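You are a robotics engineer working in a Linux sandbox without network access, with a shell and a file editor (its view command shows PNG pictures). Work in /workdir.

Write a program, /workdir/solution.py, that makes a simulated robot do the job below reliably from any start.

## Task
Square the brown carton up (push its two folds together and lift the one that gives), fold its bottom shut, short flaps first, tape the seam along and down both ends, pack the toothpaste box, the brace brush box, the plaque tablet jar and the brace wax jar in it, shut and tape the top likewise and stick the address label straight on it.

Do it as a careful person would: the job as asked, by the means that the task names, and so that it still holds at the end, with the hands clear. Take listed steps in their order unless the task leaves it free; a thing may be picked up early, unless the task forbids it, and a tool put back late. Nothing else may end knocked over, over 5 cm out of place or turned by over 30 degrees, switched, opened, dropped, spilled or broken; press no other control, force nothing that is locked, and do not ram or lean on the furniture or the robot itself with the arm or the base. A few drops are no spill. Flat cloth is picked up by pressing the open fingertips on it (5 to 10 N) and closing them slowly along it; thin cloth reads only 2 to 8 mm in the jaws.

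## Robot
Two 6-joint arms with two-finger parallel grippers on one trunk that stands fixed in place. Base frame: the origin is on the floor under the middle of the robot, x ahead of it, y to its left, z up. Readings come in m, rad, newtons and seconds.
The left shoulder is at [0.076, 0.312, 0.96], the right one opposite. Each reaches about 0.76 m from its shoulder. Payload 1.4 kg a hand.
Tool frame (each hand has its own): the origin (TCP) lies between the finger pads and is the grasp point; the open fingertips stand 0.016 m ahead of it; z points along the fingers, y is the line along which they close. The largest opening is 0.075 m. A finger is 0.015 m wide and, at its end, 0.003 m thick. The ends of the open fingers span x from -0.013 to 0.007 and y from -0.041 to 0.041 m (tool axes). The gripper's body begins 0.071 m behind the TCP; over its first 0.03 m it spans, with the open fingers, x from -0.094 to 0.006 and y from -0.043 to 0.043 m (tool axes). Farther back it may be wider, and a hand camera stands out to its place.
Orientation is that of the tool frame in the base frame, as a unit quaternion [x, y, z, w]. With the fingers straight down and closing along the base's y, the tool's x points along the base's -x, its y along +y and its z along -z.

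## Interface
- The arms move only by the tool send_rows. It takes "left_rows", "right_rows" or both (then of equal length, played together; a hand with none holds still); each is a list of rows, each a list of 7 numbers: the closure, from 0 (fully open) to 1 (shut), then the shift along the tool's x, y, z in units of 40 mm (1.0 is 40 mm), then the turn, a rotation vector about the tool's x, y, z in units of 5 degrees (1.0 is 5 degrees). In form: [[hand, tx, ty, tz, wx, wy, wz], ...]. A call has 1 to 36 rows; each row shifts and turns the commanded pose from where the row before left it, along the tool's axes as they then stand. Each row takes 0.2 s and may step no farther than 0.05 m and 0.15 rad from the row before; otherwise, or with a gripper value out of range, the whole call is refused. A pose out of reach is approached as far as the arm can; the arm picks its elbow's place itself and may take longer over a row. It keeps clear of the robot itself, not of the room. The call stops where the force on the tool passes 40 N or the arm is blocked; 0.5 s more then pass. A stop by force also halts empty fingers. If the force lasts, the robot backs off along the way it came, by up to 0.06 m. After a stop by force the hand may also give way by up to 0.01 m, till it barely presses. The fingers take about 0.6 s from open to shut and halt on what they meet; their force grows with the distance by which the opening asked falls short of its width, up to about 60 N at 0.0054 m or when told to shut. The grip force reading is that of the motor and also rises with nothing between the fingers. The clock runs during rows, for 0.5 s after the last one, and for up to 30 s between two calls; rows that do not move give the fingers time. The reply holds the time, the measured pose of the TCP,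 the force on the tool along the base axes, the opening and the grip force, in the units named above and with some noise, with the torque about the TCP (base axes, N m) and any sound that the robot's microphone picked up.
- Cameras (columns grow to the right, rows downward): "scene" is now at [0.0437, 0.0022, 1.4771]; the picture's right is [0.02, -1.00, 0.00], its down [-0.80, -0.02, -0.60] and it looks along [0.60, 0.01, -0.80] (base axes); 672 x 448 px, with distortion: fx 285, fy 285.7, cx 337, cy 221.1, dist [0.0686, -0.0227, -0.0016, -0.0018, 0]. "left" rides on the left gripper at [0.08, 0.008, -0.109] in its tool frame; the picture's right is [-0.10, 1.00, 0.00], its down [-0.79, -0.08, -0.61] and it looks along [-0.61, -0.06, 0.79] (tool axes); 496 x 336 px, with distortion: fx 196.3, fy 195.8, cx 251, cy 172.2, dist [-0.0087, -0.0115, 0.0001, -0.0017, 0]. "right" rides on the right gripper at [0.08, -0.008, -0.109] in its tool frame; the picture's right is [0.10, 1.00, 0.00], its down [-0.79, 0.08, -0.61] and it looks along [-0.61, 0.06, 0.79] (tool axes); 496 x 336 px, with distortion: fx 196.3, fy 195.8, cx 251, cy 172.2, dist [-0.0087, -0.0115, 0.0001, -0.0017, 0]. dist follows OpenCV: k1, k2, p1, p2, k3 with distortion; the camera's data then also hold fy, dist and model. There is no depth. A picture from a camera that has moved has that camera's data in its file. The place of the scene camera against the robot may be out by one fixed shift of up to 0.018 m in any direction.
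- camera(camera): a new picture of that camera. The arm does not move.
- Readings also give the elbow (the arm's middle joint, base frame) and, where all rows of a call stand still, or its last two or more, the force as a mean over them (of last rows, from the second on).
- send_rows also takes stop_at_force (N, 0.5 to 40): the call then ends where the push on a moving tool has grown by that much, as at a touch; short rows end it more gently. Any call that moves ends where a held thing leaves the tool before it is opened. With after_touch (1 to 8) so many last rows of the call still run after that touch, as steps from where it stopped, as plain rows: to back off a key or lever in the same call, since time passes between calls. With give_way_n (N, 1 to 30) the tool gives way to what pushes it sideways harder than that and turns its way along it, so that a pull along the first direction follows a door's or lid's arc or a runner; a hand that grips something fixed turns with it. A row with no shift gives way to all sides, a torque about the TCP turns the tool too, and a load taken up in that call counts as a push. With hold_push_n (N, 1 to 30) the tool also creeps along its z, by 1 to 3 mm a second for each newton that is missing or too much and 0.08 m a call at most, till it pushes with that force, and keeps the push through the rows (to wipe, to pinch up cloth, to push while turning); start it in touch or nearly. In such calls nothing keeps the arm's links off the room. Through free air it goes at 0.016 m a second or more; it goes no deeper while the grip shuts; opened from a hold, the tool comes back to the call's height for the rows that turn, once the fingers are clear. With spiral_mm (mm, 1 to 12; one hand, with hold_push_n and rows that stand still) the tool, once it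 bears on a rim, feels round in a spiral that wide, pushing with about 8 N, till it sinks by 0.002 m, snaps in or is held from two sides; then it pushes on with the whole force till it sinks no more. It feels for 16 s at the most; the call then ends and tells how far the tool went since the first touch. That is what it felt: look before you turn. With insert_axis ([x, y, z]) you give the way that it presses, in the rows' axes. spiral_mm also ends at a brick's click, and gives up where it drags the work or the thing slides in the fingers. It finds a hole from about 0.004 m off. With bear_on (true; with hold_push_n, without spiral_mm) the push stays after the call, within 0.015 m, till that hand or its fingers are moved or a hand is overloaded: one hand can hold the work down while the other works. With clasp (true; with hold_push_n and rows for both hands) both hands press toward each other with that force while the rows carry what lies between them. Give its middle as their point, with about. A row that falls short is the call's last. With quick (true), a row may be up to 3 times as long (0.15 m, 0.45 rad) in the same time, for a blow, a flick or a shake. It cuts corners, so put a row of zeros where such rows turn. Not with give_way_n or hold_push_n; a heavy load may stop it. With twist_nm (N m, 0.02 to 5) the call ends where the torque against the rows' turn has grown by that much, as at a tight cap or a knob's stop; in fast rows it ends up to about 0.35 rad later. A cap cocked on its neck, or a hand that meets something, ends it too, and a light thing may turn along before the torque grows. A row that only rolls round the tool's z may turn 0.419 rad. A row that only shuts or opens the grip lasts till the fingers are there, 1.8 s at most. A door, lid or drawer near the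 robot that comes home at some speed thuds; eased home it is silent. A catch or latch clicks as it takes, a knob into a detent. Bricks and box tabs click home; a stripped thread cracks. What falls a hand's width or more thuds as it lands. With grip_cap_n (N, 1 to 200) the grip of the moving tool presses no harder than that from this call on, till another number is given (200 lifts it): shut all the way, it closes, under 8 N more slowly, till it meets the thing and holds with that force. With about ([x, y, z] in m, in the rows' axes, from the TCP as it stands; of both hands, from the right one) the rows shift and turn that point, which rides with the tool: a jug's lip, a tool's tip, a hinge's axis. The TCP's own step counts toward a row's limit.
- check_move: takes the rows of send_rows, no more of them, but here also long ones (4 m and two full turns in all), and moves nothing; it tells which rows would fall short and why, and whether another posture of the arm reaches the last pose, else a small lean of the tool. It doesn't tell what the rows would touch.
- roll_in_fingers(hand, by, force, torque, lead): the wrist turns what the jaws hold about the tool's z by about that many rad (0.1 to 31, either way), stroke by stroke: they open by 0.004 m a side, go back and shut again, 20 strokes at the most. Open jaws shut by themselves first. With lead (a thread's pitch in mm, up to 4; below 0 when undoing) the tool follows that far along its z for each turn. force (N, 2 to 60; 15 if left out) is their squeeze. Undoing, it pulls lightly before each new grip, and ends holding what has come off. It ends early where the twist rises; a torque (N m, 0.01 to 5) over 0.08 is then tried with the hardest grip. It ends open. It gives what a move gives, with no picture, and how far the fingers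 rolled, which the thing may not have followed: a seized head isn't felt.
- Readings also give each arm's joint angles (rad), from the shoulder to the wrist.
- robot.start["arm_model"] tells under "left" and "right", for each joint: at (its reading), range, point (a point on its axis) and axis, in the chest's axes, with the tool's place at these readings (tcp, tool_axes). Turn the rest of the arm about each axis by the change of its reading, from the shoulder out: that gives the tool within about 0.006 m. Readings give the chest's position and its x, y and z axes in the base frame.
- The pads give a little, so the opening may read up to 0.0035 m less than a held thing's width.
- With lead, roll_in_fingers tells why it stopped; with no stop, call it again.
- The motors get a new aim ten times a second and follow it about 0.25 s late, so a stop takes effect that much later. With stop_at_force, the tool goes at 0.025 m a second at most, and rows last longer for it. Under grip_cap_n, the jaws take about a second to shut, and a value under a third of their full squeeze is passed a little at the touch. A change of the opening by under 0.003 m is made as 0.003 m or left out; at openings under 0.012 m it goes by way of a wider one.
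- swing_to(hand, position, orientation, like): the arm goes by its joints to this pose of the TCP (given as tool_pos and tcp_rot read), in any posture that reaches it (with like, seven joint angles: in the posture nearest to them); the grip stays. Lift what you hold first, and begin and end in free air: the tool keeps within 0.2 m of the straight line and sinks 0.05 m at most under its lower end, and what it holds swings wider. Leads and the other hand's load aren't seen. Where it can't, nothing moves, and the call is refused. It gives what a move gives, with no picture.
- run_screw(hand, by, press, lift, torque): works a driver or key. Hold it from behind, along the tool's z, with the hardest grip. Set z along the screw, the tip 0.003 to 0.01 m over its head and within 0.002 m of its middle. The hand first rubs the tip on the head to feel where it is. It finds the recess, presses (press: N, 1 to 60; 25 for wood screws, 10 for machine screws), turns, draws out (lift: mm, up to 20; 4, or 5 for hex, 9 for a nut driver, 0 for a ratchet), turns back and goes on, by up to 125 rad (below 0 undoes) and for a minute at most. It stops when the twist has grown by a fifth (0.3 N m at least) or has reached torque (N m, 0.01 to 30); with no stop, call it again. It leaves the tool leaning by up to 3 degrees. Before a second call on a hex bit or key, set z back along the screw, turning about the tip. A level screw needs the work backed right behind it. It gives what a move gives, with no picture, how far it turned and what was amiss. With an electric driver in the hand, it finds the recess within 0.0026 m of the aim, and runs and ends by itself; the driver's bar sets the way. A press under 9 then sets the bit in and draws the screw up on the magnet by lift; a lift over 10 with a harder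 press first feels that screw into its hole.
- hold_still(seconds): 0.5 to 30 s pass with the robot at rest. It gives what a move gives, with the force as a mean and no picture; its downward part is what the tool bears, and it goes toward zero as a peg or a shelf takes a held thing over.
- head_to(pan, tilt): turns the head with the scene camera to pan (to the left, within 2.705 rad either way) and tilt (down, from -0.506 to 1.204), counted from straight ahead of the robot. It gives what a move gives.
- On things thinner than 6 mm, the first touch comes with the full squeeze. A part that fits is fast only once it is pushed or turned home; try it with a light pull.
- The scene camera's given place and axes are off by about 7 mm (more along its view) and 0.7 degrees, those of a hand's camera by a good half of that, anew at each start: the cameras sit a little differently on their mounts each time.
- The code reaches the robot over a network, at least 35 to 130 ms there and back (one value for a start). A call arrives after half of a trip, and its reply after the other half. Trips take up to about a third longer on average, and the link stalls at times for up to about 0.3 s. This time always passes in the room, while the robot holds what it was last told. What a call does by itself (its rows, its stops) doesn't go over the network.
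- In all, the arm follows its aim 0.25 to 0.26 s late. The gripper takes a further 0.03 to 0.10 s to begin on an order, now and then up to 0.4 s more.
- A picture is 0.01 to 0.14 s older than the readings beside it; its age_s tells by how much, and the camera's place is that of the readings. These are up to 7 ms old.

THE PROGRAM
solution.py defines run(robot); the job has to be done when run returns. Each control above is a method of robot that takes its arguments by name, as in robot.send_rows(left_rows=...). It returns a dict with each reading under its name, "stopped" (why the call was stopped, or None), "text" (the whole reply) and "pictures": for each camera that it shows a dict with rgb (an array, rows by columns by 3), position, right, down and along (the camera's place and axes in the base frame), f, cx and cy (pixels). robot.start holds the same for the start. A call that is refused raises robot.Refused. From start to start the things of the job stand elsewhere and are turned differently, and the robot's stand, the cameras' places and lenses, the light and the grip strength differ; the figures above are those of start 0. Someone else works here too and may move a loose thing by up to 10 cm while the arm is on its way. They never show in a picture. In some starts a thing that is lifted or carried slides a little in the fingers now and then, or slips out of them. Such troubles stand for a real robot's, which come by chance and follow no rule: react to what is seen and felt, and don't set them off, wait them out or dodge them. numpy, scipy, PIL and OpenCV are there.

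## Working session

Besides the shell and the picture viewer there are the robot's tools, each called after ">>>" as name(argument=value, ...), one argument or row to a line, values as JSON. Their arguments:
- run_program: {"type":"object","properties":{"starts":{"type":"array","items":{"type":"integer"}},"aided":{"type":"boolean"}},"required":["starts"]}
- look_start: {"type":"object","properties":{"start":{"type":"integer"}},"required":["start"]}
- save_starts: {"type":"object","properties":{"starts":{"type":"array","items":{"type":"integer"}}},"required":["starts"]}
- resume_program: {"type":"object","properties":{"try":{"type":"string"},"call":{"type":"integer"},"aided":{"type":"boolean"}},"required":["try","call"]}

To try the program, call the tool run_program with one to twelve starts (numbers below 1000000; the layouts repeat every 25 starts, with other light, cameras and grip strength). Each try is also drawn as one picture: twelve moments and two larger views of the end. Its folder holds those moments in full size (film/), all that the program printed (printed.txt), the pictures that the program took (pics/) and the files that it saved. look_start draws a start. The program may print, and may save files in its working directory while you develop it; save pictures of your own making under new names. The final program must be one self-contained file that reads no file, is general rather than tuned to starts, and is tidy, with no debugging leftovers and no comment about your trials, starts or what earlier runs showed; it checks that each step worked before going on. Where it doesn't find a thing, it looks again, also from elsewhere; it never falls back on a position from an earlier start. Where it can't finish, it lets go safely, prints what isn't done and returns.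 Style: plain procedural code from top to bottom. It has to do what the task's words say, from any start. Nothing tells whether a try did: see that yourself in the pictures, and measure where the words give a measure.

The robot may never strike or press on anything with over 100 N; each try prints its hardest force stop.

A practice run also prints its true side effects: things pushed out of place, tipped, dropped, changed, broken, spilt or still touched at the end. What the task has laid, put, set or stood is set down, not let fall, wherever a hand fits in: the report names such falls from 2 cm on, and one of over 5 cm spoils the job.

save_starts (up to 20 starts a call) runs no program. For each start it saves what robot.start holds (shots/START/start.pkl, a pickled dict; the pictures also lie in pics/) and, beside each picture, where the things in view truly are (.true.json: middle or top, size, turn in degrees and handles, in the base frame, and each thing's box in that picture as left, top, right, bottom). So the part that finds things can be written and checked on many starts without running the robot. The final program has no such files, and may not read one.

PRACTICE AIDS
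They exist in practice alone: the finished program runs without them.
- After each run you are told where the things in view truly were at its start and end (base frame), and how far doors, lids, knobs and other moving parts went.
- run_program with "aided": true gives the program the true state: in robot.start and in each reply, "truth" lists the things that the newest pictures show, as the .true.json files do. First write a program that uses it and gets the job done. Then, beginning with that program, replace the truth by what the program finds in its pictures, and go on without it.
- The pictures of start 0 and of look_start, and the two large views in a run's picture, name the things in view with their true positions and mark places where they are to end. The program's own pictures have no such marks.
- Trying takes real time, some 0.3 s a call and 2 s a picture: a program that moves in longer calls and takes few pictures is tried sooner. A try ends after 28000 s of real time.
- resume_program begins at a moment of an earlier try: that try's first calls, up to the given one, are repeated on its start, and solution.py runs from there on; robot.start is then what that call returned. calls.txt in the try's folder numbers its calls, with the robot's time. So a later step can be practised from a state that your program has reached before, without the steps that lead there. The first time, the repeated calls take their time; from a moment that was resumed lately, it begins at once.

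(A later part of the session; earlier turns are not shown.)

>>> run_program(
  starts=[120,221,303,407,509,611,713,816,918,1050],
)

```text
start 120: the program ran to its end; ended at 1280 s after 526 calls; force stops 0; side effects: none; picture: runs/111_start120/film.png
truly, at the start (base frame, m): brown carton middle [0.471, -0.055, 0.742], turned -92.0 degrees; toothpaste box middle [0.608, 0.19, 0.759], turned -90.0 degrees; brown carton inside top [0.427, -0.053, 0.813], turned -92.0 degrees; brace brush box middle [0.525, 0.19, 0.755], turned -90.0 degrees; plaque tablet jar middle [0.43, 0.23, 0.764], turned -90.0 degrees; brace wax jar middle [0.43, 0.152, 0.76], turned -90.0 degrees; address label middle [0.419, -0.537, 0.815], turned -83.0 degrees; brown carton back bottom flap middle [0.38, -0.191, 0.751], turned to 0.0 degrees (shut 90.0, open 0.0); folded teal t-shirt middle [0.494, 0.432, 0.792], turned -90.0 degrees; brown carton front bottom flap middle [0.385, -0.052, 0.742], turned to 0.0 degrees (shut 90.0, open 0.0); folded teal t-shirt middle [0.495, 0.433, 0.771], turned -89.0 degrees; brown carton left bottom flap middle [0.39, -0.022, 0.748], turned to 0.0 degrees (shut 90.0, open 0.0); brown carton back wall middle [0.466, -0.194, 0.751], turned to 178.0 degrees (shut 90.0, open 0.0); folded teal t-shirt middle [0.499, 0.426, 0.75], turned -91.0 degrees; brown carton left wall middle [0.472, -0.025, 0.748], turned to 2.0 degrees (shut 90.0, open 0.0); brown carton back top flap middle [0.553, -0.198, 0.751], turned to 0.0 degrees (shut 90.0, open 0.0)
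truly, at the end (base frame, m): brown carton middle [0.51, -0.005, 0.792], turned -37.0 degrees; address label middle [0.451, -0.086, 0.845], turned 54.0 degrees; label feeder middle [0.451, -0.533, 0.777], turned -83.0 degrees; folded teal t-shirt middle [0.494, 0.432, 0.792], turned -90.0 degrees; folded teal t-shirt middle [0.495, 0.433, 0.771], turned -89.0 degrees; folded teal t-shirt middle [0.499, 0.426, 0.75], turned -91.0 degrees; red tape gun middle [0.504, -0.363, 0.769], turned 8.0 degrees; brown carton back wall middle [0.43, -0.124, 0.792], turned to 92.8 degrees (shut 90.0, open 0.0); brown carton back top flap middle [0.451, -0.095, 0.843], turned to 90.3 degrees (shut 90.0, open 0.0)
truly, parts that move: brown carton back bottom flap turns from 90 (shut) to 0 (open) degrees: 0 at the start, -21.7 to 90.4 on the way, 90.2 at the end; brown carton front bottom flap turns from 90 (shut) to 0 (open) degrees: 0 at the start, -0.7 to 90.4 on the way, 90.1 at the end; brown carton left bottom flap turns from 90 (shut) to 0 (open) degrees: 0 at the start, 0 to 164.3 on the way, 89.8 at the end; brown carton back wall turns from 90 (shut) to 0 (open) degrees: 178 at the start, 45 to 178 on the way, 92.8 at the end; brown carton left wall turns from 90 (shut) to 0 (open) degrees: 2 at the start, 2 to 135 on the way, 87.2 at the end; brown carton back top flap turns from 90 (shut) to 0 (open) degrees: 0 at the start, -0.7 to 90.3 on the way, 90.3 at the end; brown carton left top flap turns from 90 (shut) to 0 (open) degrees: 0 at the start, 0 to 163.8 on the way, 90.9 at the end; brown carton front top flap turns from 90 (shut) to 0 (open) degrees: 0 at the start, -16.3 to 90.4 on the way, 90.3 at the end
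The carton is packed, taped and labelled.

start 221: the program ran to its end; ended at 1298 s after 526 calls; force stops 0; side effects: none; picture: runs/111_start221/film.png
truly, at the start (base frame, m): brown carton middle [0.479, -0.009, 0.742], turned -76.0 degrees; toothpaste box middle [0.607, 0.251, 0.759], turned -89.0 degrees; brown carton inside top [0.436, -0.02, 0.813], turned -76.0 degrees; brace brush box middle [0.524, 0.25, 0.755], turned -89.0 degrees; plaque tablet jar middle [0.428, 0.288, 0.764], turned -89.0 degrees; brace wax jar middle [0.43, 0.21, 0.76], turned -89.0 degrees; address label middle [0.476, -0.485, 0.815], turned -92.0 degrees; folded teal t-shirt middle [0.494, 0.482, 0.792], turned -90.0 degrees; folded teal t-shirt middle [0.495, 0.483, 0.771], turned -89.0 degrees; brown carton back bottom flap middle [0.43, -0.166, 0.751], turned to 0.0 degrees (shut 90.0, open 0.0); brown carton front bottom flap middle [0.395, -0.031, 0.742], turned to 0.0 degrees (shut 90.0, open 0.0); brown carton left bottom flap middle [0.392, -0.001, 0.748], turned to 0.0 degrees (shut 90.0, open 0.0); folded teal t-shirt middle [0.499, 0.476, 0.75], turned -91.0 degrees; brown carton back wall middle [0.513, -0.145, 0.751], turned to 178.0 degrees (shut 90.0, open 0.0); brown carton left wall middle [0.471, 0.02, 0.748], turned to 2.0 degrees (shut 90.0, open 0.0); brown carton back top flap middle [0.597, -0.124, 0.751], turned to 0.0 degrees (shut 90.0, open 0.0)
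truly, at the end (base frame, m): brown carton middle [0.51, 0.06, 0.792], turned -37.0 degrees; brown carton inside top [0.467, 0.003, 0.748], turned -37.0 degrees; address label middle [0.449, -0.024, 0.845], turned 53.0 degrees; folded teal t-shirt middle [0.494, 0.482, 0.792], turned -90.0 degrees; folded teal t-shirt middle [0.495, 0.483, 0.771], turned -89.0 degrees; label feeder middle [0.507, -0.486, 0.777], turned -92.0 degrees; folded teal t-shirt middle [0.499, 0.476, 0.75], turned -91.0 degrees; red tape gun middle [0.531, -0.321, 0.769], turned 2.0 degrees; white goods tray middle [0.509, 0.249, 0.745], turned -89.0 degrees
truly, parts that move: brown carton back bottom flap turns from 90 (shut) to 0 (open) degrees: 0 at the start, -20.4 to 90.4 on the way, 90.1 at the end; brown carton front bottom flap turns from 90 (shut) to 0 (open) degrees: 0 at the start, -1.5 to 90.4 on the way, 90 at the end; brown carton left bottom flap turns from 90 (shut) to 0 (open) degrees: 0 at the start, 0 to 163.2 on the way, 89.8 at the end; brown carton back wall turns from 90 (shut) to 0 (open) degrees: 178 at the start, 45 to 178 on the way, 92.8 at the end; brown carton left wall turns from 90 (shut) to 0 (open) degrees: 2 at the start, 2 to 135 on the way, 87.2 at the end; brown carton back top flap turns from 90 (shut) to 0 (open) degrees: 0 at the start, -0.8 to 90.3 on the way, 90.3 at the end; brown carton left top flap turns from 90 (shut) to 0 (open) degrees: 0 at the start, 0 to 164.5 on the way, 90 at the end; brown carton front top flap turns from 90 (shut) to 0 (open) degrees: 0 at the start, -15.6 to 90.3 on the way, 90.3 at the end
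The carton is packed, taped and labelled.

start 303: the program ran to its end; ended at 1282 s after 532 calls; force stops 0; side effects: none; picture: runs/111_start303/film.png
truly, at the start (base frame, m): brown carton middle [0.452, 0.008, 0.742], turned -101.0 degrees; toothpaste box middle [0.608, 0.24, 0.759], turned -90.0 degrees; brown carton inside top [0.408, 0.017, 0.813], turned -101.0 degrees; brace brush box middle [0.525, 0.24, 0.755], turned -90.0 degrees; plaque tablet jar middle [0.43, 0.28, 0.764], turned -90.0 degrees; brace wax jar middle [0.43, 0.202, 0.76], turned -90.0 degrees; address label middle [0.483, -0.469, 0.815], turned -89.0 degrees; brown carton back bottom flap middle [0.341, -0.113, 0.751], turned to 0.0 degrees (shut 90.0, open 0.0); brown carton right bottom flap middle [0.339, -0.143, 0.744], turned to -0.0 degrees (shut 90.0, open 0.0); folded teal t-shirt middle [0.494, 0.482, 0.792], turned -90.0 degrees; brown carton front bottom flap middle [0.367, 0.024, 0.742], turned to 0.0 degrees (shut 90.0, open 0.0); folded teal t-shirt middle [0.495, 0.483, 0.771], turned -89.0 degrees; brown carton left bottom flap middle [0.377, 0.053, 0.748], turned to 0.0 degrees (shut 90.0, open 0.0); brown carton back wall middle [0.426, -0.129, 0.751], turned to 178.0 degrees (shut 90.0, open 0.0); folded teal t-shirt middle [0.499, 0.476, 0.75], turned -91.0 degrees; brown carton left wall middle [0.458, 0.038, 0.748], turned to 2.0 degrees (shut 90.0, open 0.0)
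truly, at the end (base frame, m): brown carton middle [0.509, 0.046, 0.792], turned -37.0 degrees; brown carton inside top [0.466, -0.012, 0.748], turned -37.0 degrees; address label middle [0.45, -0.039, 0.845], turned 53.0 degrees; folded teal t-shirt middle [0.494, 0.482, 0.792], turned -90.0 degrees; folded teal t-shirt middle [0.495, 0.483, 0.771], turned -89.0 degrees; label feeder middle [0.515, -0.468, 0.777], turned -89.0 degrees; folded teal t-shirt middle [0.499, 0.476, 0.75], turned -91.0 degrees; red tape gun middle [0.506, -0.323, 0.769], turned -3.0 degrees; white goods tray middle [0.51, 0.24, 0.745], turned -90.0 degrees
truly, parts that move: brown carton back bottom flap turns from 90 (shut) to 0 (open) degrees: 0 at the start, -18.8 to 90.4 on the way, 90 at the end; brown carton right bottom flap turns from 90 (shut) to 0 (open) degrees: -0 at the start, -0 to 165.6 on the way, 89.7 at the end; brown carton front bottom flap turns from 90 (shut) to 0 (open) degrees: 0 at the start, -1.3 to 90.4 on the way, 90 at the end; brown carton left bottom flap turns from 90 (shut) to 0 (open) degrees: 0 at the start, 0 to 165.2 on the way, 89.8 at the end; brown carton back wall turns from 90 (shut) to 0 (open) degrees: 178 at the start, 45 to 178 on the way, 92.8 at the end; brown carton left wall turns from 90 (shut) to 0 (open) degrees: 2 at the start, 2 to 135 on the way, 87.2 at the end; brown carton left top flap turns from 90 (shut) to 0 (open) degrees: 0 at the start, 0 to 163.8 on the way, 90.6 at the end; brown carton front top flap turns from 90 (shut) to 0 (open) degrees: 0 at the start, -16.9 to 90.4 on the way, 90.2 at the end
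The carton is packed, taped and labelled.

start 407: the program ran to its end; ended at 1241 s after 503 calls; force stops 0; side effects: none; picture: runs/111_start407/film.png
truly, at the start (base frame, m): toothpaste box middle [0.658, 0.34, 0.759], turned -90.0 degrees; brown carton inside top [0.483, 0.083, 0.813], turned -76.0 degrees; brace brush box middle [0.575, 0.34, 0.755], turned -90.0 degrees; plaque tablet jar middle [0.48, 0.38, 0.764], turned -90.0 degrees; brace wax jar middle [0.48, 0.302, 0.76], turned -90.0 degrees; address label middle [0.427, -0.38, 0.815], turned -88.0 degrees; brown carton front bottom flap middle [0.442, 0.073, 0.742], turned to 0.0 degrees (shut 90.0, open 0.0); brown carton left bottom flap middle [0.439, 0.104, 0.748], turned to 0.0 degrees (shut 90.0, open 0.0); brown carton back bottom flap middle [0.475, -0.063, 0.751], turned to 0.0 degrees (shut 90.0, open 0.0); brown carton left wall middle [0.519, 0.123, 0.748], turned to 2.0 degrees (shut 90.0, open 0.0); brown carton back wall middle [0.559, -0.042, 0.751], turned to 178.0 degrees (shut 90.0, open 0.0); folded teal t-shirt middle [0.544, 0.582, 0.792], turned -90.0 degrees; folded teal t-shirt middle [0.545, 0.583, 0.771], turned -89.0 degrees; folded teal t-shirt middle [0.549, 0.576, 0.75], turned -91.0 degrees; red tape gun middle [0.545, -0.209, 0.769], turned 3.0 degrees; brown carton left top flap middle [0.599, 0.142, 0.748], turned to 0.0 degrees (shut 90.0, open 0.0)
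truly, at the end (base frame, m): brown carton middle [0.492, 0.068, 0.792], turned -36.0 degrees; address label middle [0.434, -0.012, 0.845], turned 55.0 degrees; label feeder middle [0.459, -0.379, 0.777], turned -88.0 degrees; folded teal t-shirt middle [0.544, 0.582, 0.792], turned -90.0 degrees; folded teal t-shirt middle [0.545, 0.583, 0.771], turned -89.0 degrees; folded teal t-shirt middle [0.549, 0.576, 0.75], turned -91.0 degrees; white goods tray middle [0.56, 0.34, 0.745], turned -90.0 degrees
truly, parts that move: brown carton front bottom flap turns from 90 (shut) to 0 (open) degrees: 0 at the start, -0.6 to 90.4 on the way, 90 at the end; brown carton left bottom flap turns from 90 (shut) to 0 (open) degrees: 0 at the start, 0 to 165.4 on the way, 89.8 at the end; brown carton back bottom flap turns from 90 (shut) to 0 (open) degrees: 0 at the start, -18.2 to 90.4 on the way, 90 at the end; brown carton left wall turns from 90 (shut) to 0 (open) degrees: 2 at the start, 2 to 135 on the way, 87.2 at the end; brown carton back wall turns from 90 (shut) to 0 (open) degrees: 178 at the start, 45 to 178 on the way, 92.8 at the end; brown carton left top flap turns from 90 (shut) to 0 (open) degrees: 0 at the start, 0 to 164.2 on the way, 90 at the end; brown carton front top flap turns from 90 (shut) to 0 (open) degrees: 0 at the start, -12.7 to 90.3 on the way, 90.3 at the end; brown carton back top flap turns from 90 (shut) to 0 (open) degrees: 0 at the start, -1.2 to 90.3 on the way, 90.3 at the end
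The carton is packed, taped and labelled.

start 509: the program ran to its end; ended at 1226 s after 506 calls; force stops 0; side effects: none; picture: runs/111_start509/film.png
truly, at the start (base frame, m): brown carton middle [0.381, -0.007, 0.742], turned -86.0 degrees; toothpaste box middle [0.508, 0.24, 0.759], turned -90.0 degrees; brown carton inside top [0.337, -0.01, 0.813], turned -86.0 degrees; brace brush box middle [0.425, 0.24, 0.755], turned -90.0 degrees; plaque tablet jar middle [0.33, 0.28, 0.764], turned -90.0 degrees; brace wax jar middle [0.33, 0.202, 0.76], turned -90.0 degrees; address label middle [0.422, -0.474, 0.815], turned -89.0 degrees; folded teal t-shirt middle [0.394, 0.482, 0.792], turned -90.0 degrees; folded teal t-shirt middle [0.395, 0.483, 0.771], turned -89.0 degrees; folded teal t-shirt middle [0.399, 0.476, 0.75], turned -91.0 degrees; label feeder middle [0.454, -0.473, 0.777], turned -89.0 degrees; red tape gun middle [0.41, -0.312, 0.769], turned 8.0 degrees; brown carton right bottom flap middle [0.31, -0.182, 0.744], turned to -0.0 degrees (shut 90.0, open 0.0); brown carton back bottom flap middle [0.304, -0.152, 0.751], turned to 0.0 degrees (shut 90.0, open 0.0); white goods tray middle [0.41, 0.24, 0.745], turned -90.0 degrees; brown carton back wall middle [0.39, -0.146, 0.751], turned to 178.0 degrees (shut 90.0, open 0.0)
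truly, at the end (base frame, m): brown carton middle [0.49, 0.048, 0.792], turned -36.0 degrees; brown carton inside top [0.448, -0.01, 0.748], turned -36.0 degrees; address label middle [0.429, -0.035, 0.845], turned 54.0 degrees; folded teal t-shirt middle [0.394, 0.482, 0.792], turned -90.0 degrees; folded teal t-shirt middle [0.395, 0.483, 0.771], turned -89.0 degrees; folded teal t-shirt middle [0.399, 0.476, 0.75], turned -91.0 degrees; label feeder middle [0.454, -0.473, 0.777], turned -89.0 degrees; red tape gun middle [0.412, -0.311, 0.769], turned 9.0 degrees; white goods tray middle [0.41, 0.24, 0.745], turned -90.0 degrees
truly, parts that move: brown carton right bottom flap turns from 90 (shut) to 0 (open) degrees: -0 at the start, -0 to 164.1 on the way, 89.7 at the end; brown carton back bottom flap turns from 90 (shut) to 0 (open) degrees: 0 at the start, -20.8 to 90.4 on the way, 90 at the end; brown carton back wall turns from 90 (shut) to 0 (open) degrees: 178 at the start, 45 to 178 on the way, 92.8 at the end; brown carton left bottom flap turns from 90 (shut) to 0 (open) degrees: 0 at the start, 0 to 164.2 on the way, 89.8 at the end; brown carton front bottom flap turns from 90 (shut) to 0 (open) degrees: 0 at the start, -1.5 to 90.4 on the way, 90 at the end; brown carton left wall turns from 90 (shut) to 0 (open) degrees: 2 at the start, 2 to 135 on the way, 87.2 at the end; brown carton left top flap turns from 90 (shut) to 0 (open) degrees: 0 at the start, 0 to 164.3 on the way, 90.4 at the end; brown carton front top flap turns from 90 (shut) to 0 (open) degrees: 0 at the start, -14 to 90.3 on the way, 90.3 at the end
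The carton is packed, taped and labelled.

start 611: the program ran to its end; ended at 1322 s after 546 calls; force stops 0; side effects: none; picture: runs/111_start611/film.png
truly, at the start (base frame, m): brown carton middle [0.465, 0.02, 0.742], turned -90.0 degrees; toothpaste box middle [0.558, 0.24, 0.759], turned -90.0 degrees; brown carton inside top [0.42, 0.02, 0.813], turned -90.0 degrees; brace brush box middle [0.475, 0.24, 0.755], turned -90.0 degrees; plaque tablet jar middle [0.38, 0.28, 0.764], turned -90.0 degrees; brace wax jar middle [0.38, 0.202, 0.76], turned -90.0 degrees; address label middle [0.421, -0.47, 0.815], turned -96.0 degrees; brown carton back bottom flap middle [0.379, -0.12, 0.751], turned to 0.0 degrees (shut 90.0, open 0.0); folded teal t-shirt middle [0.444, 0.482, 0.792], turned -90.0 degrees; brown carton front bottom flap middle [0.379, 0.02, 0.742], turned to 0.0 degrees (shut 90.0, open 0.0); brown carton left bottom flap middle [0.383, 0.05, 0.748], turned to 0.0 degrees (shut 90.0, open 0.0); folded teal t-shirt middle [0.445, 0.483, 0.771], turned -89.0 degrees; brown carton back wall middle [0.465, -0.12, 0.751], turned to 178.0 degrees (shut 90.0, open 0.0); folded teal t-shirt middle [0.449, 0.476, 0.75], turned -91.0 degrees; brown carton left wall middle [0.465, 0.05, 0.748], turned to 2.0 degrees (shut 90.0, open 0.0); brown carton back top flap middle [0.551, -0.12, 0.751], turned to 0.0 degrees (shut 90.0, open 0.0)
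truly, at the end (base frame, m): brown carton middle [0.498, 0.051, 0.792], turned -36.0 degrees; brown carton inside top [0.456, -0.007, 0.748], turned -36.0 degrees; address label middle [0.437, -0.031, 0.845], turned 53.0 degrees; folded teal t-shirt middle [0.444, 0.482, 0.792], turned -90.0 degrees; folded teal t-shirt middle [0.445, 0.483, 0.771], turned -89.0 degrees; label feeder middle [0.453, -0.473, 0.777], turned -96.0 degrees; folded teal t-shirt middle [0.449, 0.476, 0.75], turned -91.0 degrees; red tape gun middle [0.441, -0.284, 0.769], turned 7.0 degrees; white goods tray middle [0.469, 0.273, 0.745], turned -98.0 degrees
truly, parts that move: brown carton back bottom flap turns from 90 (shut) to 0 (open) degrees: 0 at the start, -20 to 90.4 on the way, 90.2 at the end; brown carton front bottom flap turns from 90 (shut) to 0 (open) degrees: 0 at the start, -0.7 to 90.4 on the way, 90.1 at the end; brown carton left bottom flap turns from 90 (shut) to 0 (open) degrees: 0 at the start, 0 to 165 on the way, 89.8 at the end; brown carton back wall turns from 90 (shut) to 0 (open) degrees: 178 at the start, 45 to 178 on the way, 92.8 at the end; brown carton left wall turns from 90 (shut) to 0 (open) degrees: 2 at the start, 2 to 135 on the way, 87.2 at the end; brown carton back top flap turns from 90 (shut) to 0 (open) degrees: 0 at the start, -1.1 to 90.4 on the way, 90.3 at the end; brown carton left top flap turns from 90 (shut) to 0 (open) degrees: 0 at the start, 0 to 164.2 on the way, 90.8 at the end; brown carton front top flap turns from 90 (shut) to 0 (open) degrees: 0 at the start, -15.2 to 90.4 on the way, 90.3 at the end
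The carton is packed, taped and labelled.

start 713: the program ran to its end; ended at 1336 s after 542 calls; force stops 0; side effects: none; picture: runs/111_start713/film.png
truly, at the start (base frame, m): brown carton middle [0.471, -0.002, 0.742], turned -81.0 degrees; toothpaste box middle [0.608, 0.24, 0.759], turned -90.0 degrees; brown carton inside top [0.427, -0.009, 0.813], turned -81.0 degrees; brace brush box middle [0.525, 0.24, 0.755], turned -90.0 degrees; plaque tablet jar middle [0.43, 0.28, 0.764], turned -90.0 degrees; brace wax jar middle [0.43, 0.202, 0.76], turned -90.0 degrees; address label middle [0.412, -0.482, 0.815], turned -91.0 degrees; folded teal t-shirt middle [0.494, 0.482, 0.792], turned -90.0 degrees; folded teal t-shirt middle [0.495, 0.483, 0.771], turned -89.0 degrees; brown carton back bottom flap middle [0.407, -0.154, 0.751], turned to 0.0 degrees (shut 90.0, open 0.0); brown carton front bottom flap middle [0.386, -0.016, 0.742], turned to 0.0 degrees (shut 90.0, open 0.0); brown carton left bottom flap middle [0.385, 0.015, 0.748], turned to 0.0 degrees (shut 90.0, open 0.0); folded teal t-shirt middle [0.499, 0.476, 0.75], turned -91.0 degrees; brown carton back wall middle [0.493, -0.141, 0.751], turned to 178.0 degrees (shut 90.0, open 0.0); brown carton left wall middle [0.467, 0.027, 0.748], turned to 2.0 degrees (shut 90.0, open 0.0); brown carton left top flap middle [0.548, 0.04, 0.748], turned to 0.0 degrees (shut 90.0, open 0.0)
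truly, at the end (base frame, m): brown carton middle [0.506, 0.054, 0.792], turned -36.0 degrees; brown carton inside top [0.464, -0.005, 0.748], turned -36.0 degrees; address label middle [0.451, -0.029, 0.845], turned 55.0 degrees; label feeder middle [0.444, -0.483, 0.777], turned -91.0 degrees; folded teal t-shirt middle [0.494, 0.482, 0.792], turned -90.0 degrees; folded teal t-shirt middle [0.495, 0.483, 0.771], turned -89.0 degrees; folded teal t-shirt middle [0.499, 0.476, 0.75], turned -91.0 degrees; red tape gun middle [0.487, -0.309, 0.769], turned 3.0 degrees; white goods tray middle [0.51, 0.24, 0.745], turned -90.0 degrees
truly, parts that move: brown carton back bottom flap turns from 90 (shut) to 0 (open) degrees: 0 at the start, -18.1 to 90.4 on the way, 90.2 at the end; brown carton front bottom flap turns from 90 (shut) to 0 (open) degrees: 0 at the start, -1.5 to 90.4 on the way, 90.1 at the end; brown carton left bottom flap turns from 90 (shut) to 0 (open) degrees: 0 at the start, 0 to 164.2 on the way, 89.8 at the end; brown carton back wall turns from 90 (shut) to 0 (open) degrees: 178 at the start, 45 to 178 on the way, 92.8 at the end; brown carton left wall turns from 90 (shut) to 0 (open) degrees: 2 at the start, 2 to 135 on the way, 87.2 at the end; brown carton left top flap turns from 90 (shut) to 0 (open) degrees: 0 at the start, 0 to 163.9 on the way, 90.9 at the end; brown carton front top flap turns from 90 (shut) to 0 (open) degrees: 0 at the start, -14.6 to 90.4 on the way, 90.3 at the end; brown carton back top flap turns from 90 (shut) to 0 (open) degrees: 0 at the start, -1.2 to 90.4 on the way, 90.3 at the end
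The carton is packed, taped and labelled.

start 816: the program ran to its end; ended at 1374 s after 574 calls; force stops 0; side effects: none; picture: runs/111_start816/film.png
truly, at the start (base frame, m): brown carton middle [0.415, 0.02, 0.742], turned -90.0 degrees; toothpaste box middle [0.508, 0.24, 0.759], turned -90.0 degrees; brown carton inside top [0.37, 0.02, 0.813], turned -90.0 degrees; brace brush box middle [0.425, 0.24, 0.755], turned -90.0 degrees; plaque tablet jar middle [0.33, 0.28, 0.764], turned -90.0 degrees; brace wax jar middle [0.33, 0.202, 0.76], turned -90.0 degrees; address label middle [0.359, -0.48, 0.815], turned -90.0 degrees; folded teal t-shirt middle [0.394, 0.482, 0.792], turned -90.0 degrees; brown carton back bottom flap middle [0.329, -0.12, 0.751], turned to 0.0 degrees (shut 90.0, open 0.0); folded teal t-shirt middle [0.395, 0.483, 0.771], turned -89.0 degrees; brown carton front bottom flap middle [0.329, 0.02, 0.742], turned to 0.0 degrees (shut 90.0, open 0.0); brown carton left bottom flap middle [0.333, 0.05, 0.748], turned to 0.0 degrees (shut 90.0, open 0.0); folded teal t-shirt middle [0.399, 0.476, 0.75], turned -91.0 degrees; brown carton back wall middle [0.415, -0.12, 0.751], turned to 178.0 degrees (shut 90.0, open 0.0); brown carton left wall middle [0.415, 0.05, 0.748], turned to 2.0 degrees (shut 90.0, open 0.0); brown carton back top flap middle [0.501, -0.12, 0.751], turned to 0.0 degrees (shut 90.0, open 0.0)
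truly, at the end (base frame, m): brown carton middle [0.498, 0.051, 0.792], turned -38.0 degrees; brown carton inside top [0.454, -0.005, 0.748], turned -38.0 degrees; address label middle [0.438, -0.032, 0.845], turned 52.0 degrees; folded teal t-shirt middle [0.394, 0.482, 0.792], turned -90.0 degrees; label feeder middle [0.391, -0.48, 0.777], turned -90.0 degrees; folded teal t-shirt middle [0.395, 0.483, 0.771], turned -89.0 degrees; folded teal t-shirt middle [0.399, 0.476, 0.75], turned -91.0 degrees; red tape gun middle [0.436, -0.332, 0.769], turned 0.0 degrees; white goods tray middle [0.41, 0.24, 0.745], turned -90.0 degrees
truly, parts that move: brown carton back bottom flap turns from 90 (shut) to 0 (open) degrees: 0 at the start, -20.5 to 90.4 on the way, 90.2 at the end; brown carton front bottom flap turns from 90 (shut) to 0 (open) degrees: 0 at the start, -0.7 to 90.4 on the way, 90.1 at the end; brown carton left bottom flap turns from 90 (shut) to 0 (open) degrees: 0 at the start, 0 to 165.1 on the way, 89.8 at the end; brown carton back wall turns from 90 (shut) to 0 (open) degrees: 178 at the start, 45 to 178 on the way, 92.8 at the end; brown carton left wall turns from 90 (shut) to 0 (open) degrees: 2 at the start, 2 to 135 on the way, 87.2 at the end; brown carton back top flap turns from 90 (shut) to 0 (open) degrees: 0 at the start, -0.1 to 90.3 on the way, 90.2 at the end; brown carton left top flap turns from 90 (shut) to 0 (open) degrees: 0 at the start, 0 to 164 on the way, 90.7 at the end; brown carton front top flap turns from 90 (shut) to 0 (open) degrees: 0 at the start, -16.1 to 90.4 on the way, 90.3 at the end
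The carton is packed, taped and labelled.

start 918: the program ran to its end; ended at 504 s after 227 calls; force stops 0; side effects: none; picture: runs/111_start918/film.png
truly, at the start (base frame, m): brown carton middle [0.508, 0.019, 0.742], turned -91.0 degrees; toothpaste box middle [0.665, 0.252, 0.759], turned -92.0 degrees; brown carton inside top [0.463, 0.02, 0.813], turned -91.0 degrees; brace brush box middle [0.582, 0.255, 0.755], turned -92.0 degrees; plaque tablet jar middle [0.488, 0.297, 0.764], turned -92.0 degrees; brace wax jar middle [0.486, 0.219, 0.76], turned -92.0 degrees; address label middle [0.548, -0.487, 0.815], turned -85.0 degrees; brown carton back bottom flap middle [0.419, -0.12, 0.751], turned to 0.0 degrees (shut 90.0, open 0.0); brown carton front bottom flap middle [0.421, 0.02, 0.742], turned to 0.0 degrees (shut 90.0, open 0.0); brown carton left bottom flap middle [0.426, 0.05, 0.748], turned to 0.0 degrees (shut 90.0, open 0.0); folded teal t-shirt middle [0.544, 0.482, 0.792], turned -90.0 degrees; folded teal t-shirt middle [0.545, 0.483, 0.771], turned -89.0 degrees; brown carton back wall middle [0.506, -0.121, 0.751], turned to 178.0 degrees (shut 90.0, open 0.0); folded teal t-shirt middle [0.549, 0.476, 0.75], turned -91.0 degrees; brown carton left wall middle [0.508, 0.049, 0.748], turned to 2.0 degrees (shut 90.0, open 0.0); brown carton back top flap middle [0.592, -0.122, 0.751], turned to 0.0 degrees (shut 90.0, open 0.0)
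truly, at the end (base frame, m): brown carton middle [0.401, -0.03, 0.861], turned -30.0 degrees; toothpaste box middle [0.665, 0.252, 0.759], turned -92.0 degrees; brace brush box middle [0.582, 0.255, 0.755], turned -92.0 degrees; plaque tablet jar middle [0.488, 0.297, 0.764], turned -92.0 degrees; brace wax jar middle [0.486, 0.219, 0.76], turned -92.0 degrees; address label middle [0.548, -0.487, 0.815], turned -85.0 degrees; folded teal t-shirt middle [0.544, 0.482, 0.792], turned -90.0 degrees; folded teal t-shirt middle [0.545, 0.483, 0.771], turned -89.0 degrees; folded teal t-shirt middle [0.549, 0.476, 0.75], turned -91.0 degrees; label feeder middle [0.579, -0.484, 0.777], turned -85.0 degrees; brown carton left wall middle [0.352, 0.082, 0.861], turned to 87.2 degrees (shut 90.0, open 0.0); brown carton left bottom flap middle [0.382, 0.063, 0.908], turned to 90.8 degrees (shut 90.0, open 0.0); brown carton left top flap middle [0.352, 0.082, 0.779], turned to 0.0 degrees (shut 90.0, open 0.0); brown carton back bottom flap middle [0.465, 0.068, 0.936], turned to 48.7 degrees (shut 90.0, open 0.0)
truly, parts that move: brown carton back bottom flap turns from 90 (shut) to 0 (open) degrees: 0 at the start, -20.2 to 90.4 on the way, 48.7 at the end; brown carton front bottom flap turns from 90 (shut) to 0 (open) degrees: 0 at the start, -1.5 to 90.4 on the way, 53 at the end; brown carton left bottom flap turns from 90 (shut) to 0 (open) degrees: 0 at the start, 0 to 164.4 on the way, 90.8 at the end; brown carton back wall turns from 90 (shut) to 0 (open) degrees: 178 at the start, 45 to 178 on the way, 92.8 at the end; brown carton left wall turns from 90 (shut) to 0 (open) degrees: 2 at the start, 2 to 135 on the way, 87.2 at the end; brown carton back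 top flap turns from 90 (shut) to 0 (open) degrees: 0 at the start, 0 to 2.1 on the way, 0.6 at the end; brown carton left top flap turns from 90 (shut) to 0 (open) degrees: 0 at the start, 0 to 0 on the way, 0 at the end; brown carton front top flap turns from 90 (shut) to 0 (open) degrees: 0 at the start, -4.1 to 2.8 on the way, -1.2 at the end
Stopped because the tape gun lies out of reach. Not done: shutting and taping its bottom, packing it, shutting and taping its top, labelling it.

start 1050: the program ran to its end; ended at 1428 s after 610 calls; force stops 0; side effects: none; picture: runs/111_start1050/film.png
truly, at the start (base frame, m): brown carton middle [0.487, 0.011, 0.742], turned -85.0 degrees; toothpaste box middle [0.608, 0.24, 0.759], turned -90.0 degrees; brown carton inside top [0.443, 0.007, 0.813], turned -85.0 degrees; brace brush box middle [0.525, 0.24, 0.755], turned -90.0 degrees; plaque tablet jar middle [0.43, 0.28, 0.764], turned -90.0 degrees; brace wax jar middle [0.43, 0.202, 0.76], turned -90.0 degrees; address label middle [0.503, -0.472, 0.815], turned -88.0 degrees; brown carton back bottom flap middle [0.414, -0.136, 0.751], turned to 0.0 degrees (shut 90.0, open 0.0); brown carton front bottom flap middle [0.401, 0.003, 0.742], turned to 0.0 degrees (shut 90.0, open 0.0); brown carton left bottom flap middle [0.402, 0.034, 0.748], turned to 0.0 degrees (shut 90.0, open 0.0); folded teal t-shirt middle [0.494, 0.482, 0.792], turned -90.0 degrees; brown carton back wall middle [0.5, -0.128, 0.751], turned to 178.0 degrees (shut 90.0, open 0.0); brown carton left wall middle [0.485, 0.041, 0.748], turned to 2.0 degrees (shut 90.0, open 0.0); folded teal t-shirt middle [0.495, 0.483, 0.771], turned -89.0 degrees;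 folded teal t-shirt middle [0.499, 0.476, 0.75], turned -91.0 degrees; brown carton back top flap middle [0.586, -0.121, 0.751], turned to 0.0 degrees (shut 90.0, open 0.0)
truly, at the end (base frame, m): brown carton middle [0.492, 0.048, 0.792], turned -39.0 degrees; brown carton inside top [0.447, -0.008, 0.748], turned -39.0 degrees; address label middle [0.503, -0.472, 0.815], turned -88.0 degrees; red tape gun middle [0.378, -0.33, 0.769], turned 65.0 degrees; folded teal t-shirt middle [0.494, 0.482, 0.792], turned -90.0 degrees; folded teal t-shirt middle [0.495, 0.483, 0.771], turned -89.0 degrees; folded teal t-shirt middle [0.499, 0.476, 0.75], turned -91.0 degrees; label feeder middle [0.535, -0.471, 0.777], turned -88.0 degrees; white goods tray middle [0.51, 0.24, 0.745], turned -90.0 degrees
truly, parts that move: brown carton back bottom flap turns from 90 (shut) to 0 (open) degrees: 0 at the start, -20.4 to 90.4 on the way, 90.3 at the end; brown carton front bottom flap turns from 90 (shut) to 0 (open) degrees: 0 at the start, -1.5 to 90.4 on the way, 90.1 at the end; brown carton left bottom flap turns from 90 (shut) to 0 (open) degrees: 0 at the start, 0 to 164.2 on the way, 89.8 at the end; brown carton back wall turns from 90 (shut) to 0 (open) degrees: 178 at the start, 45 to 178 on the way, 92.8 at the end; brown carton left wall turns from 90 (shut) to 0 (open) degrees: 2 at the start, 2 to 135 on the way, 87.2 at the end; brown carton back top flap turns from 90 (shut) to 0 (open) degrees: 0 at the start, -1.4 to 90.3 on the way, 90.2 at the end; brown carton left top flap turns from 90 (shut) to 0 (open) degrees: 0 at the start, 0 to 163.4 on the way, 90.7 at the end; brown carton front top flap turns from 90 (shut) to 0 (open) degrees: 0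 at the start, -17.9 to 90.4 on the way, 90.3 at the end
Stopped because the carton has moved. Not done: shutting and taping its top, labelling it.
```

```bash
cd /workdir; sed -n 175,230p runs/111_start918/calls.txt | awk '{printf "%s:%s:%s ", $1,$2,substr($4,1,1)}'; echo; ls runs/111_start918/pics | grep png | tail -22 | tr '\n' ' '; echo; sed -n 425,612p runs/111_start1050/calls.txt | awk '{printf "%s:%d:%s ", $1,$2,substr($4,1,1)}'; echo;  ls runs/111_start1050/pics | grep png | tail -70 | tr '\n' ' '
```

```text
175:399.6:s 176:401.2:s 177:402.9:s 178:408.5:s 179:410.1:s 180:413.7:s 181:413.9:c 182:415.2:s 183:418.7:s 184:419.9:s 185:421.4:s 186:427.1:s 187:428.7:s 188:431.1:s 189:432.5:s 190:433.7:s 191:434.9:s 192:438.4:s 193:438.5:c 194:440.6:c 195:444.5:s 196:444.6:c 197:448.0:s 198:448.1:c 199:451.6:s 200:451.9:c 201:455.7:s 202:455.8:c 203:456.6:s 204:458.5:s 205:460.1:s 206:461.7:s 207:463.3:s 208:469.0:s 209:470.8:s 210:472.1:s 211:476.1:s 212:476.2:c 213:478.4:c 214:482.3:s 215:482.4:c 216:485.9:s 217:486.0:c 218:489.4:s 219:489.7:c 220:490.6:c 221:492.7:c 222:496.6:s 223:496.6:c 224:500.1:s 225:500.2:c 226:503.7:s 227:504.1:c 
186_right.png 188_scene.png 190_right.png 203_scene.png 205_right.png 215_left.png 228_scene.png 229_scene.png 231_left.png 233_right.png 235_scene.png 237_right.png 248_scene.png 249_scene.png 251_left.png 253_right.png 255_scene.png 256_scene.png 257_scene.png 259_left.png 261_right.png 263_scene.png 
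425:964:s 426:967:s 427:968:s 428:970:s 429:971:s 430:976:s 431:976:c 432:980:s 433:980:c 434:983:s 435:983:c 436:987:s 437:993:s 438:994:s 439:996:s 440:999:s 441:1001:s 442:1002:s 443:1004:s 444:1005:s 445:1009:s 446:1014:s 447:1020:s 448:1020:c 449:1024:s 450:1024:c 451:1027:s 452:1027:c 453:1031:s 454:1038:s 455:1039:s 456:1046:s 457:1047:s 458:1051:s 459:1052:s 460:1054:s 461:1055:s 462:1059:s 463:1064:s 464:1069:s 465:1069:c 466:1073:s 467:1073:c 468:1076:s 469:1077:c 470:1080:s 471:1081:c 472:1085:s 473:1085:c 474:1086:s 475:1088:s 476:1089:s 477:1091:s 478:1092:s 479:1098:s 480:1100:s 481:1103:s 482:1103:c 483:1105:s 484:1111:s 485:1119:s 486:1120:s 487:1123:s 488:1130:s 489:1137:s 490:1140:s 491:1145:s 492:1147:s 493:1155:s 494:1157:s 495:1159:s 496:1164:s 497:1167:s 498:1171:s 499:1177:s 500:1182:s 501:1187:s 502:1189:s 503:1194:s 504:1201:s 505:1206:s 506:1212:s 507:1213:s 508:1216:s 509:1218:s 510:1221:s 511:1227:s 512:1231:s 513:1236:s 514:1241:s 515:1243:s 516:1245:s 517:1247:s 518:1248:s 519:1251:s 520:1251:c 521:1252:c 522:1253:c 523:1257:s 524:1257:c 525:1260:s 526:1260:c 527:1264:s 528:1264:c 529:1267:s 530:1267:c 531:1268:s 532:1270:s 533:1272:s 534:1273:s 535:1275:s 536:1281:s 537:1282:s 538:1286:s 539:1286:c 540:1287:s 541:1291:s 542:1293:s 543:1294:s 544:1300:s 545:1301:s 546:1304:s 547:1305:s 548:1306:s 549:1307:s 550:1311:s 551:1311:c 552:1312:c 553:1316:s 554:1316:c 555:1319:s 556:1319:c 557:1323:s 558:1323:c 559:1326:s 560:1326:c 561:1327:s 562:1329:s 563:1331:s 564:1333:s 565:1334:s 566:1340:s 567:1342:s 568:1345:s 569:1345:c 570:1347:s 571:1350:s 572:1352:s 573:1353:s 574:1359:s 575:1360:s 576:1362:s 577:1364:s 578:1365:s 579:1366:s 580:1370:s 581:1370:c 582:1371:c 583:1375:s 584:1375:c 585:1378:s 586:1378:c 587:1382:s 588:1382:c 589:1385:s 590:1385:c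 591:1386:s 592:1388:s 593:1390:s 594:1391:s 595:1393:s 596:1398:s 597:1400:s 598:1404:s 599:1404:c 600:1405:s 601:1409:s 602:1410:s 603:1412:s 604:1417:s 605:1419:s 606:1421:s 607:1422:s 608:1423:s 609:1425:s 610:1428:s 
326_left.png 335_scene.png 337_left.png 339_right.png 341_scene.png 343_left.png 351_scene.png 352_scene.png 354_left.png 356_right.png 358_scene.png 360_left.png 367_left.png 372_left.png 375_scene.png 377_left.png 384_left.png 389_left.png 391_scene.png 393_left.png 400_left.png 405_left.png 407_scene.png 409_left.png 416_left.png 421_left.png 423_scene.png 425_left.png 427_right.png 445_scene.png 447_left.png 449_right.png 457_scene.png 459_left.png 461_right.png 464_left.png 473_scene.png 475_left.png 477_right.png 490_scene.png 492_left.png 494_right.png 507_scene.png 509_left.png 511_right.png 513_scene.png 515_right.png 524_left.png 564_scene.png 565_scene.png 566_scene.png 568_left.png 570_right.png 572_scene.png 574_right.png 583_left.png 595_scene.png 596_scene.png 598_left.png 600_right.png 602_scene.png 604_right.png 613_left.png 625_scene.png 626_scene.png 628_left.png 630_right.png 632_scene.png 634_right.png 643_left.png 
```

View /workdir/runs/111_start918/film.png

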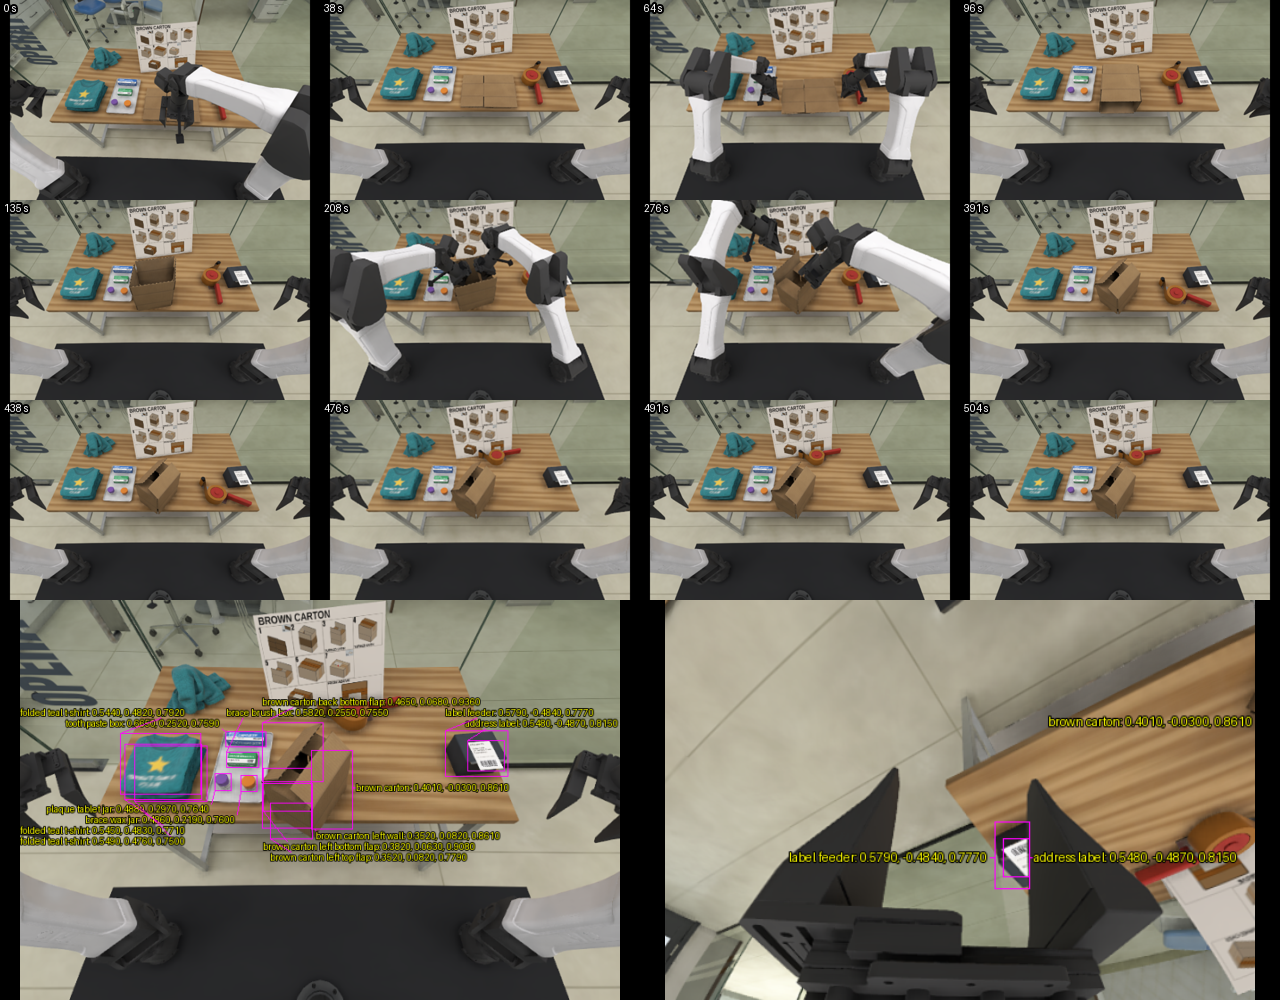

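View /workdir/runs/111_start1050/film.png

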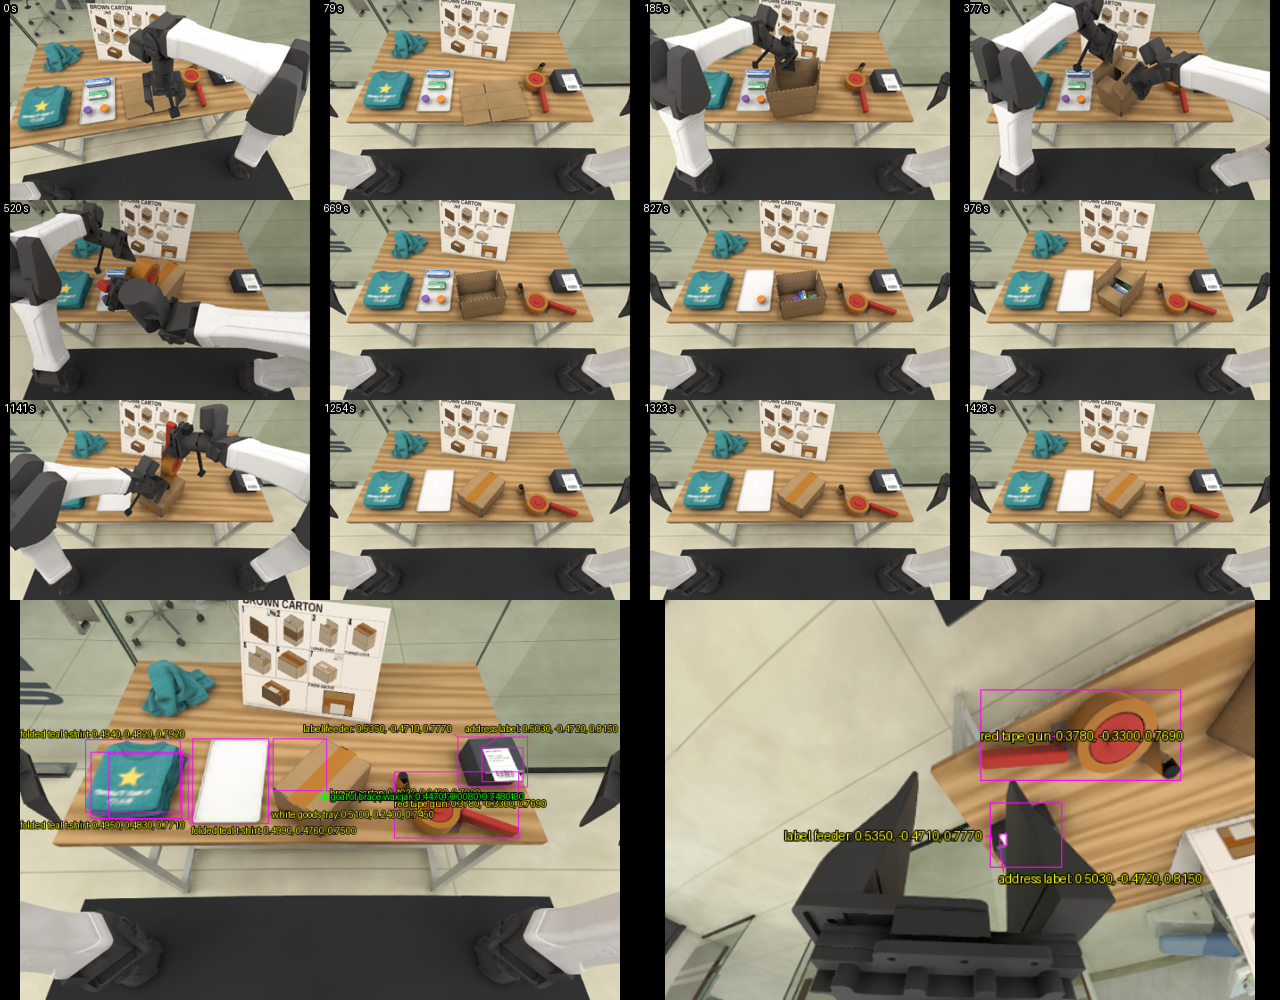

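```bash
cd /workdir && python3 - <<'E'
import cv2,numpy as np
fs=['111_start918/pics/215_left','111_start918/pics/228_scene','111_start918/pics/248_scene','111_start1050/pics/524_left','111_start1050/pics/568_left','111_start1050/pics/570_right','111_start1050/pics/583_left','111_start1050/pics/574_right','111_start1050/pics/564_scene']
ims=[]
for f in fs:
    im=cv2.imread('runs/'+f+'.png')
    if 'scene' in f: im=im[40:280,160:520]
    else: im=im[0:260,53:443]
    ims.append(cv2.resize(im,(630,420),interpolation=cv2.INTER_CUBIC))
cv2.imwrite('tmp/m.png',np.vstack([np.hstack(ims[i:i+3]) for i in (0,3,6)]))
E
```

```text
(no output)
```

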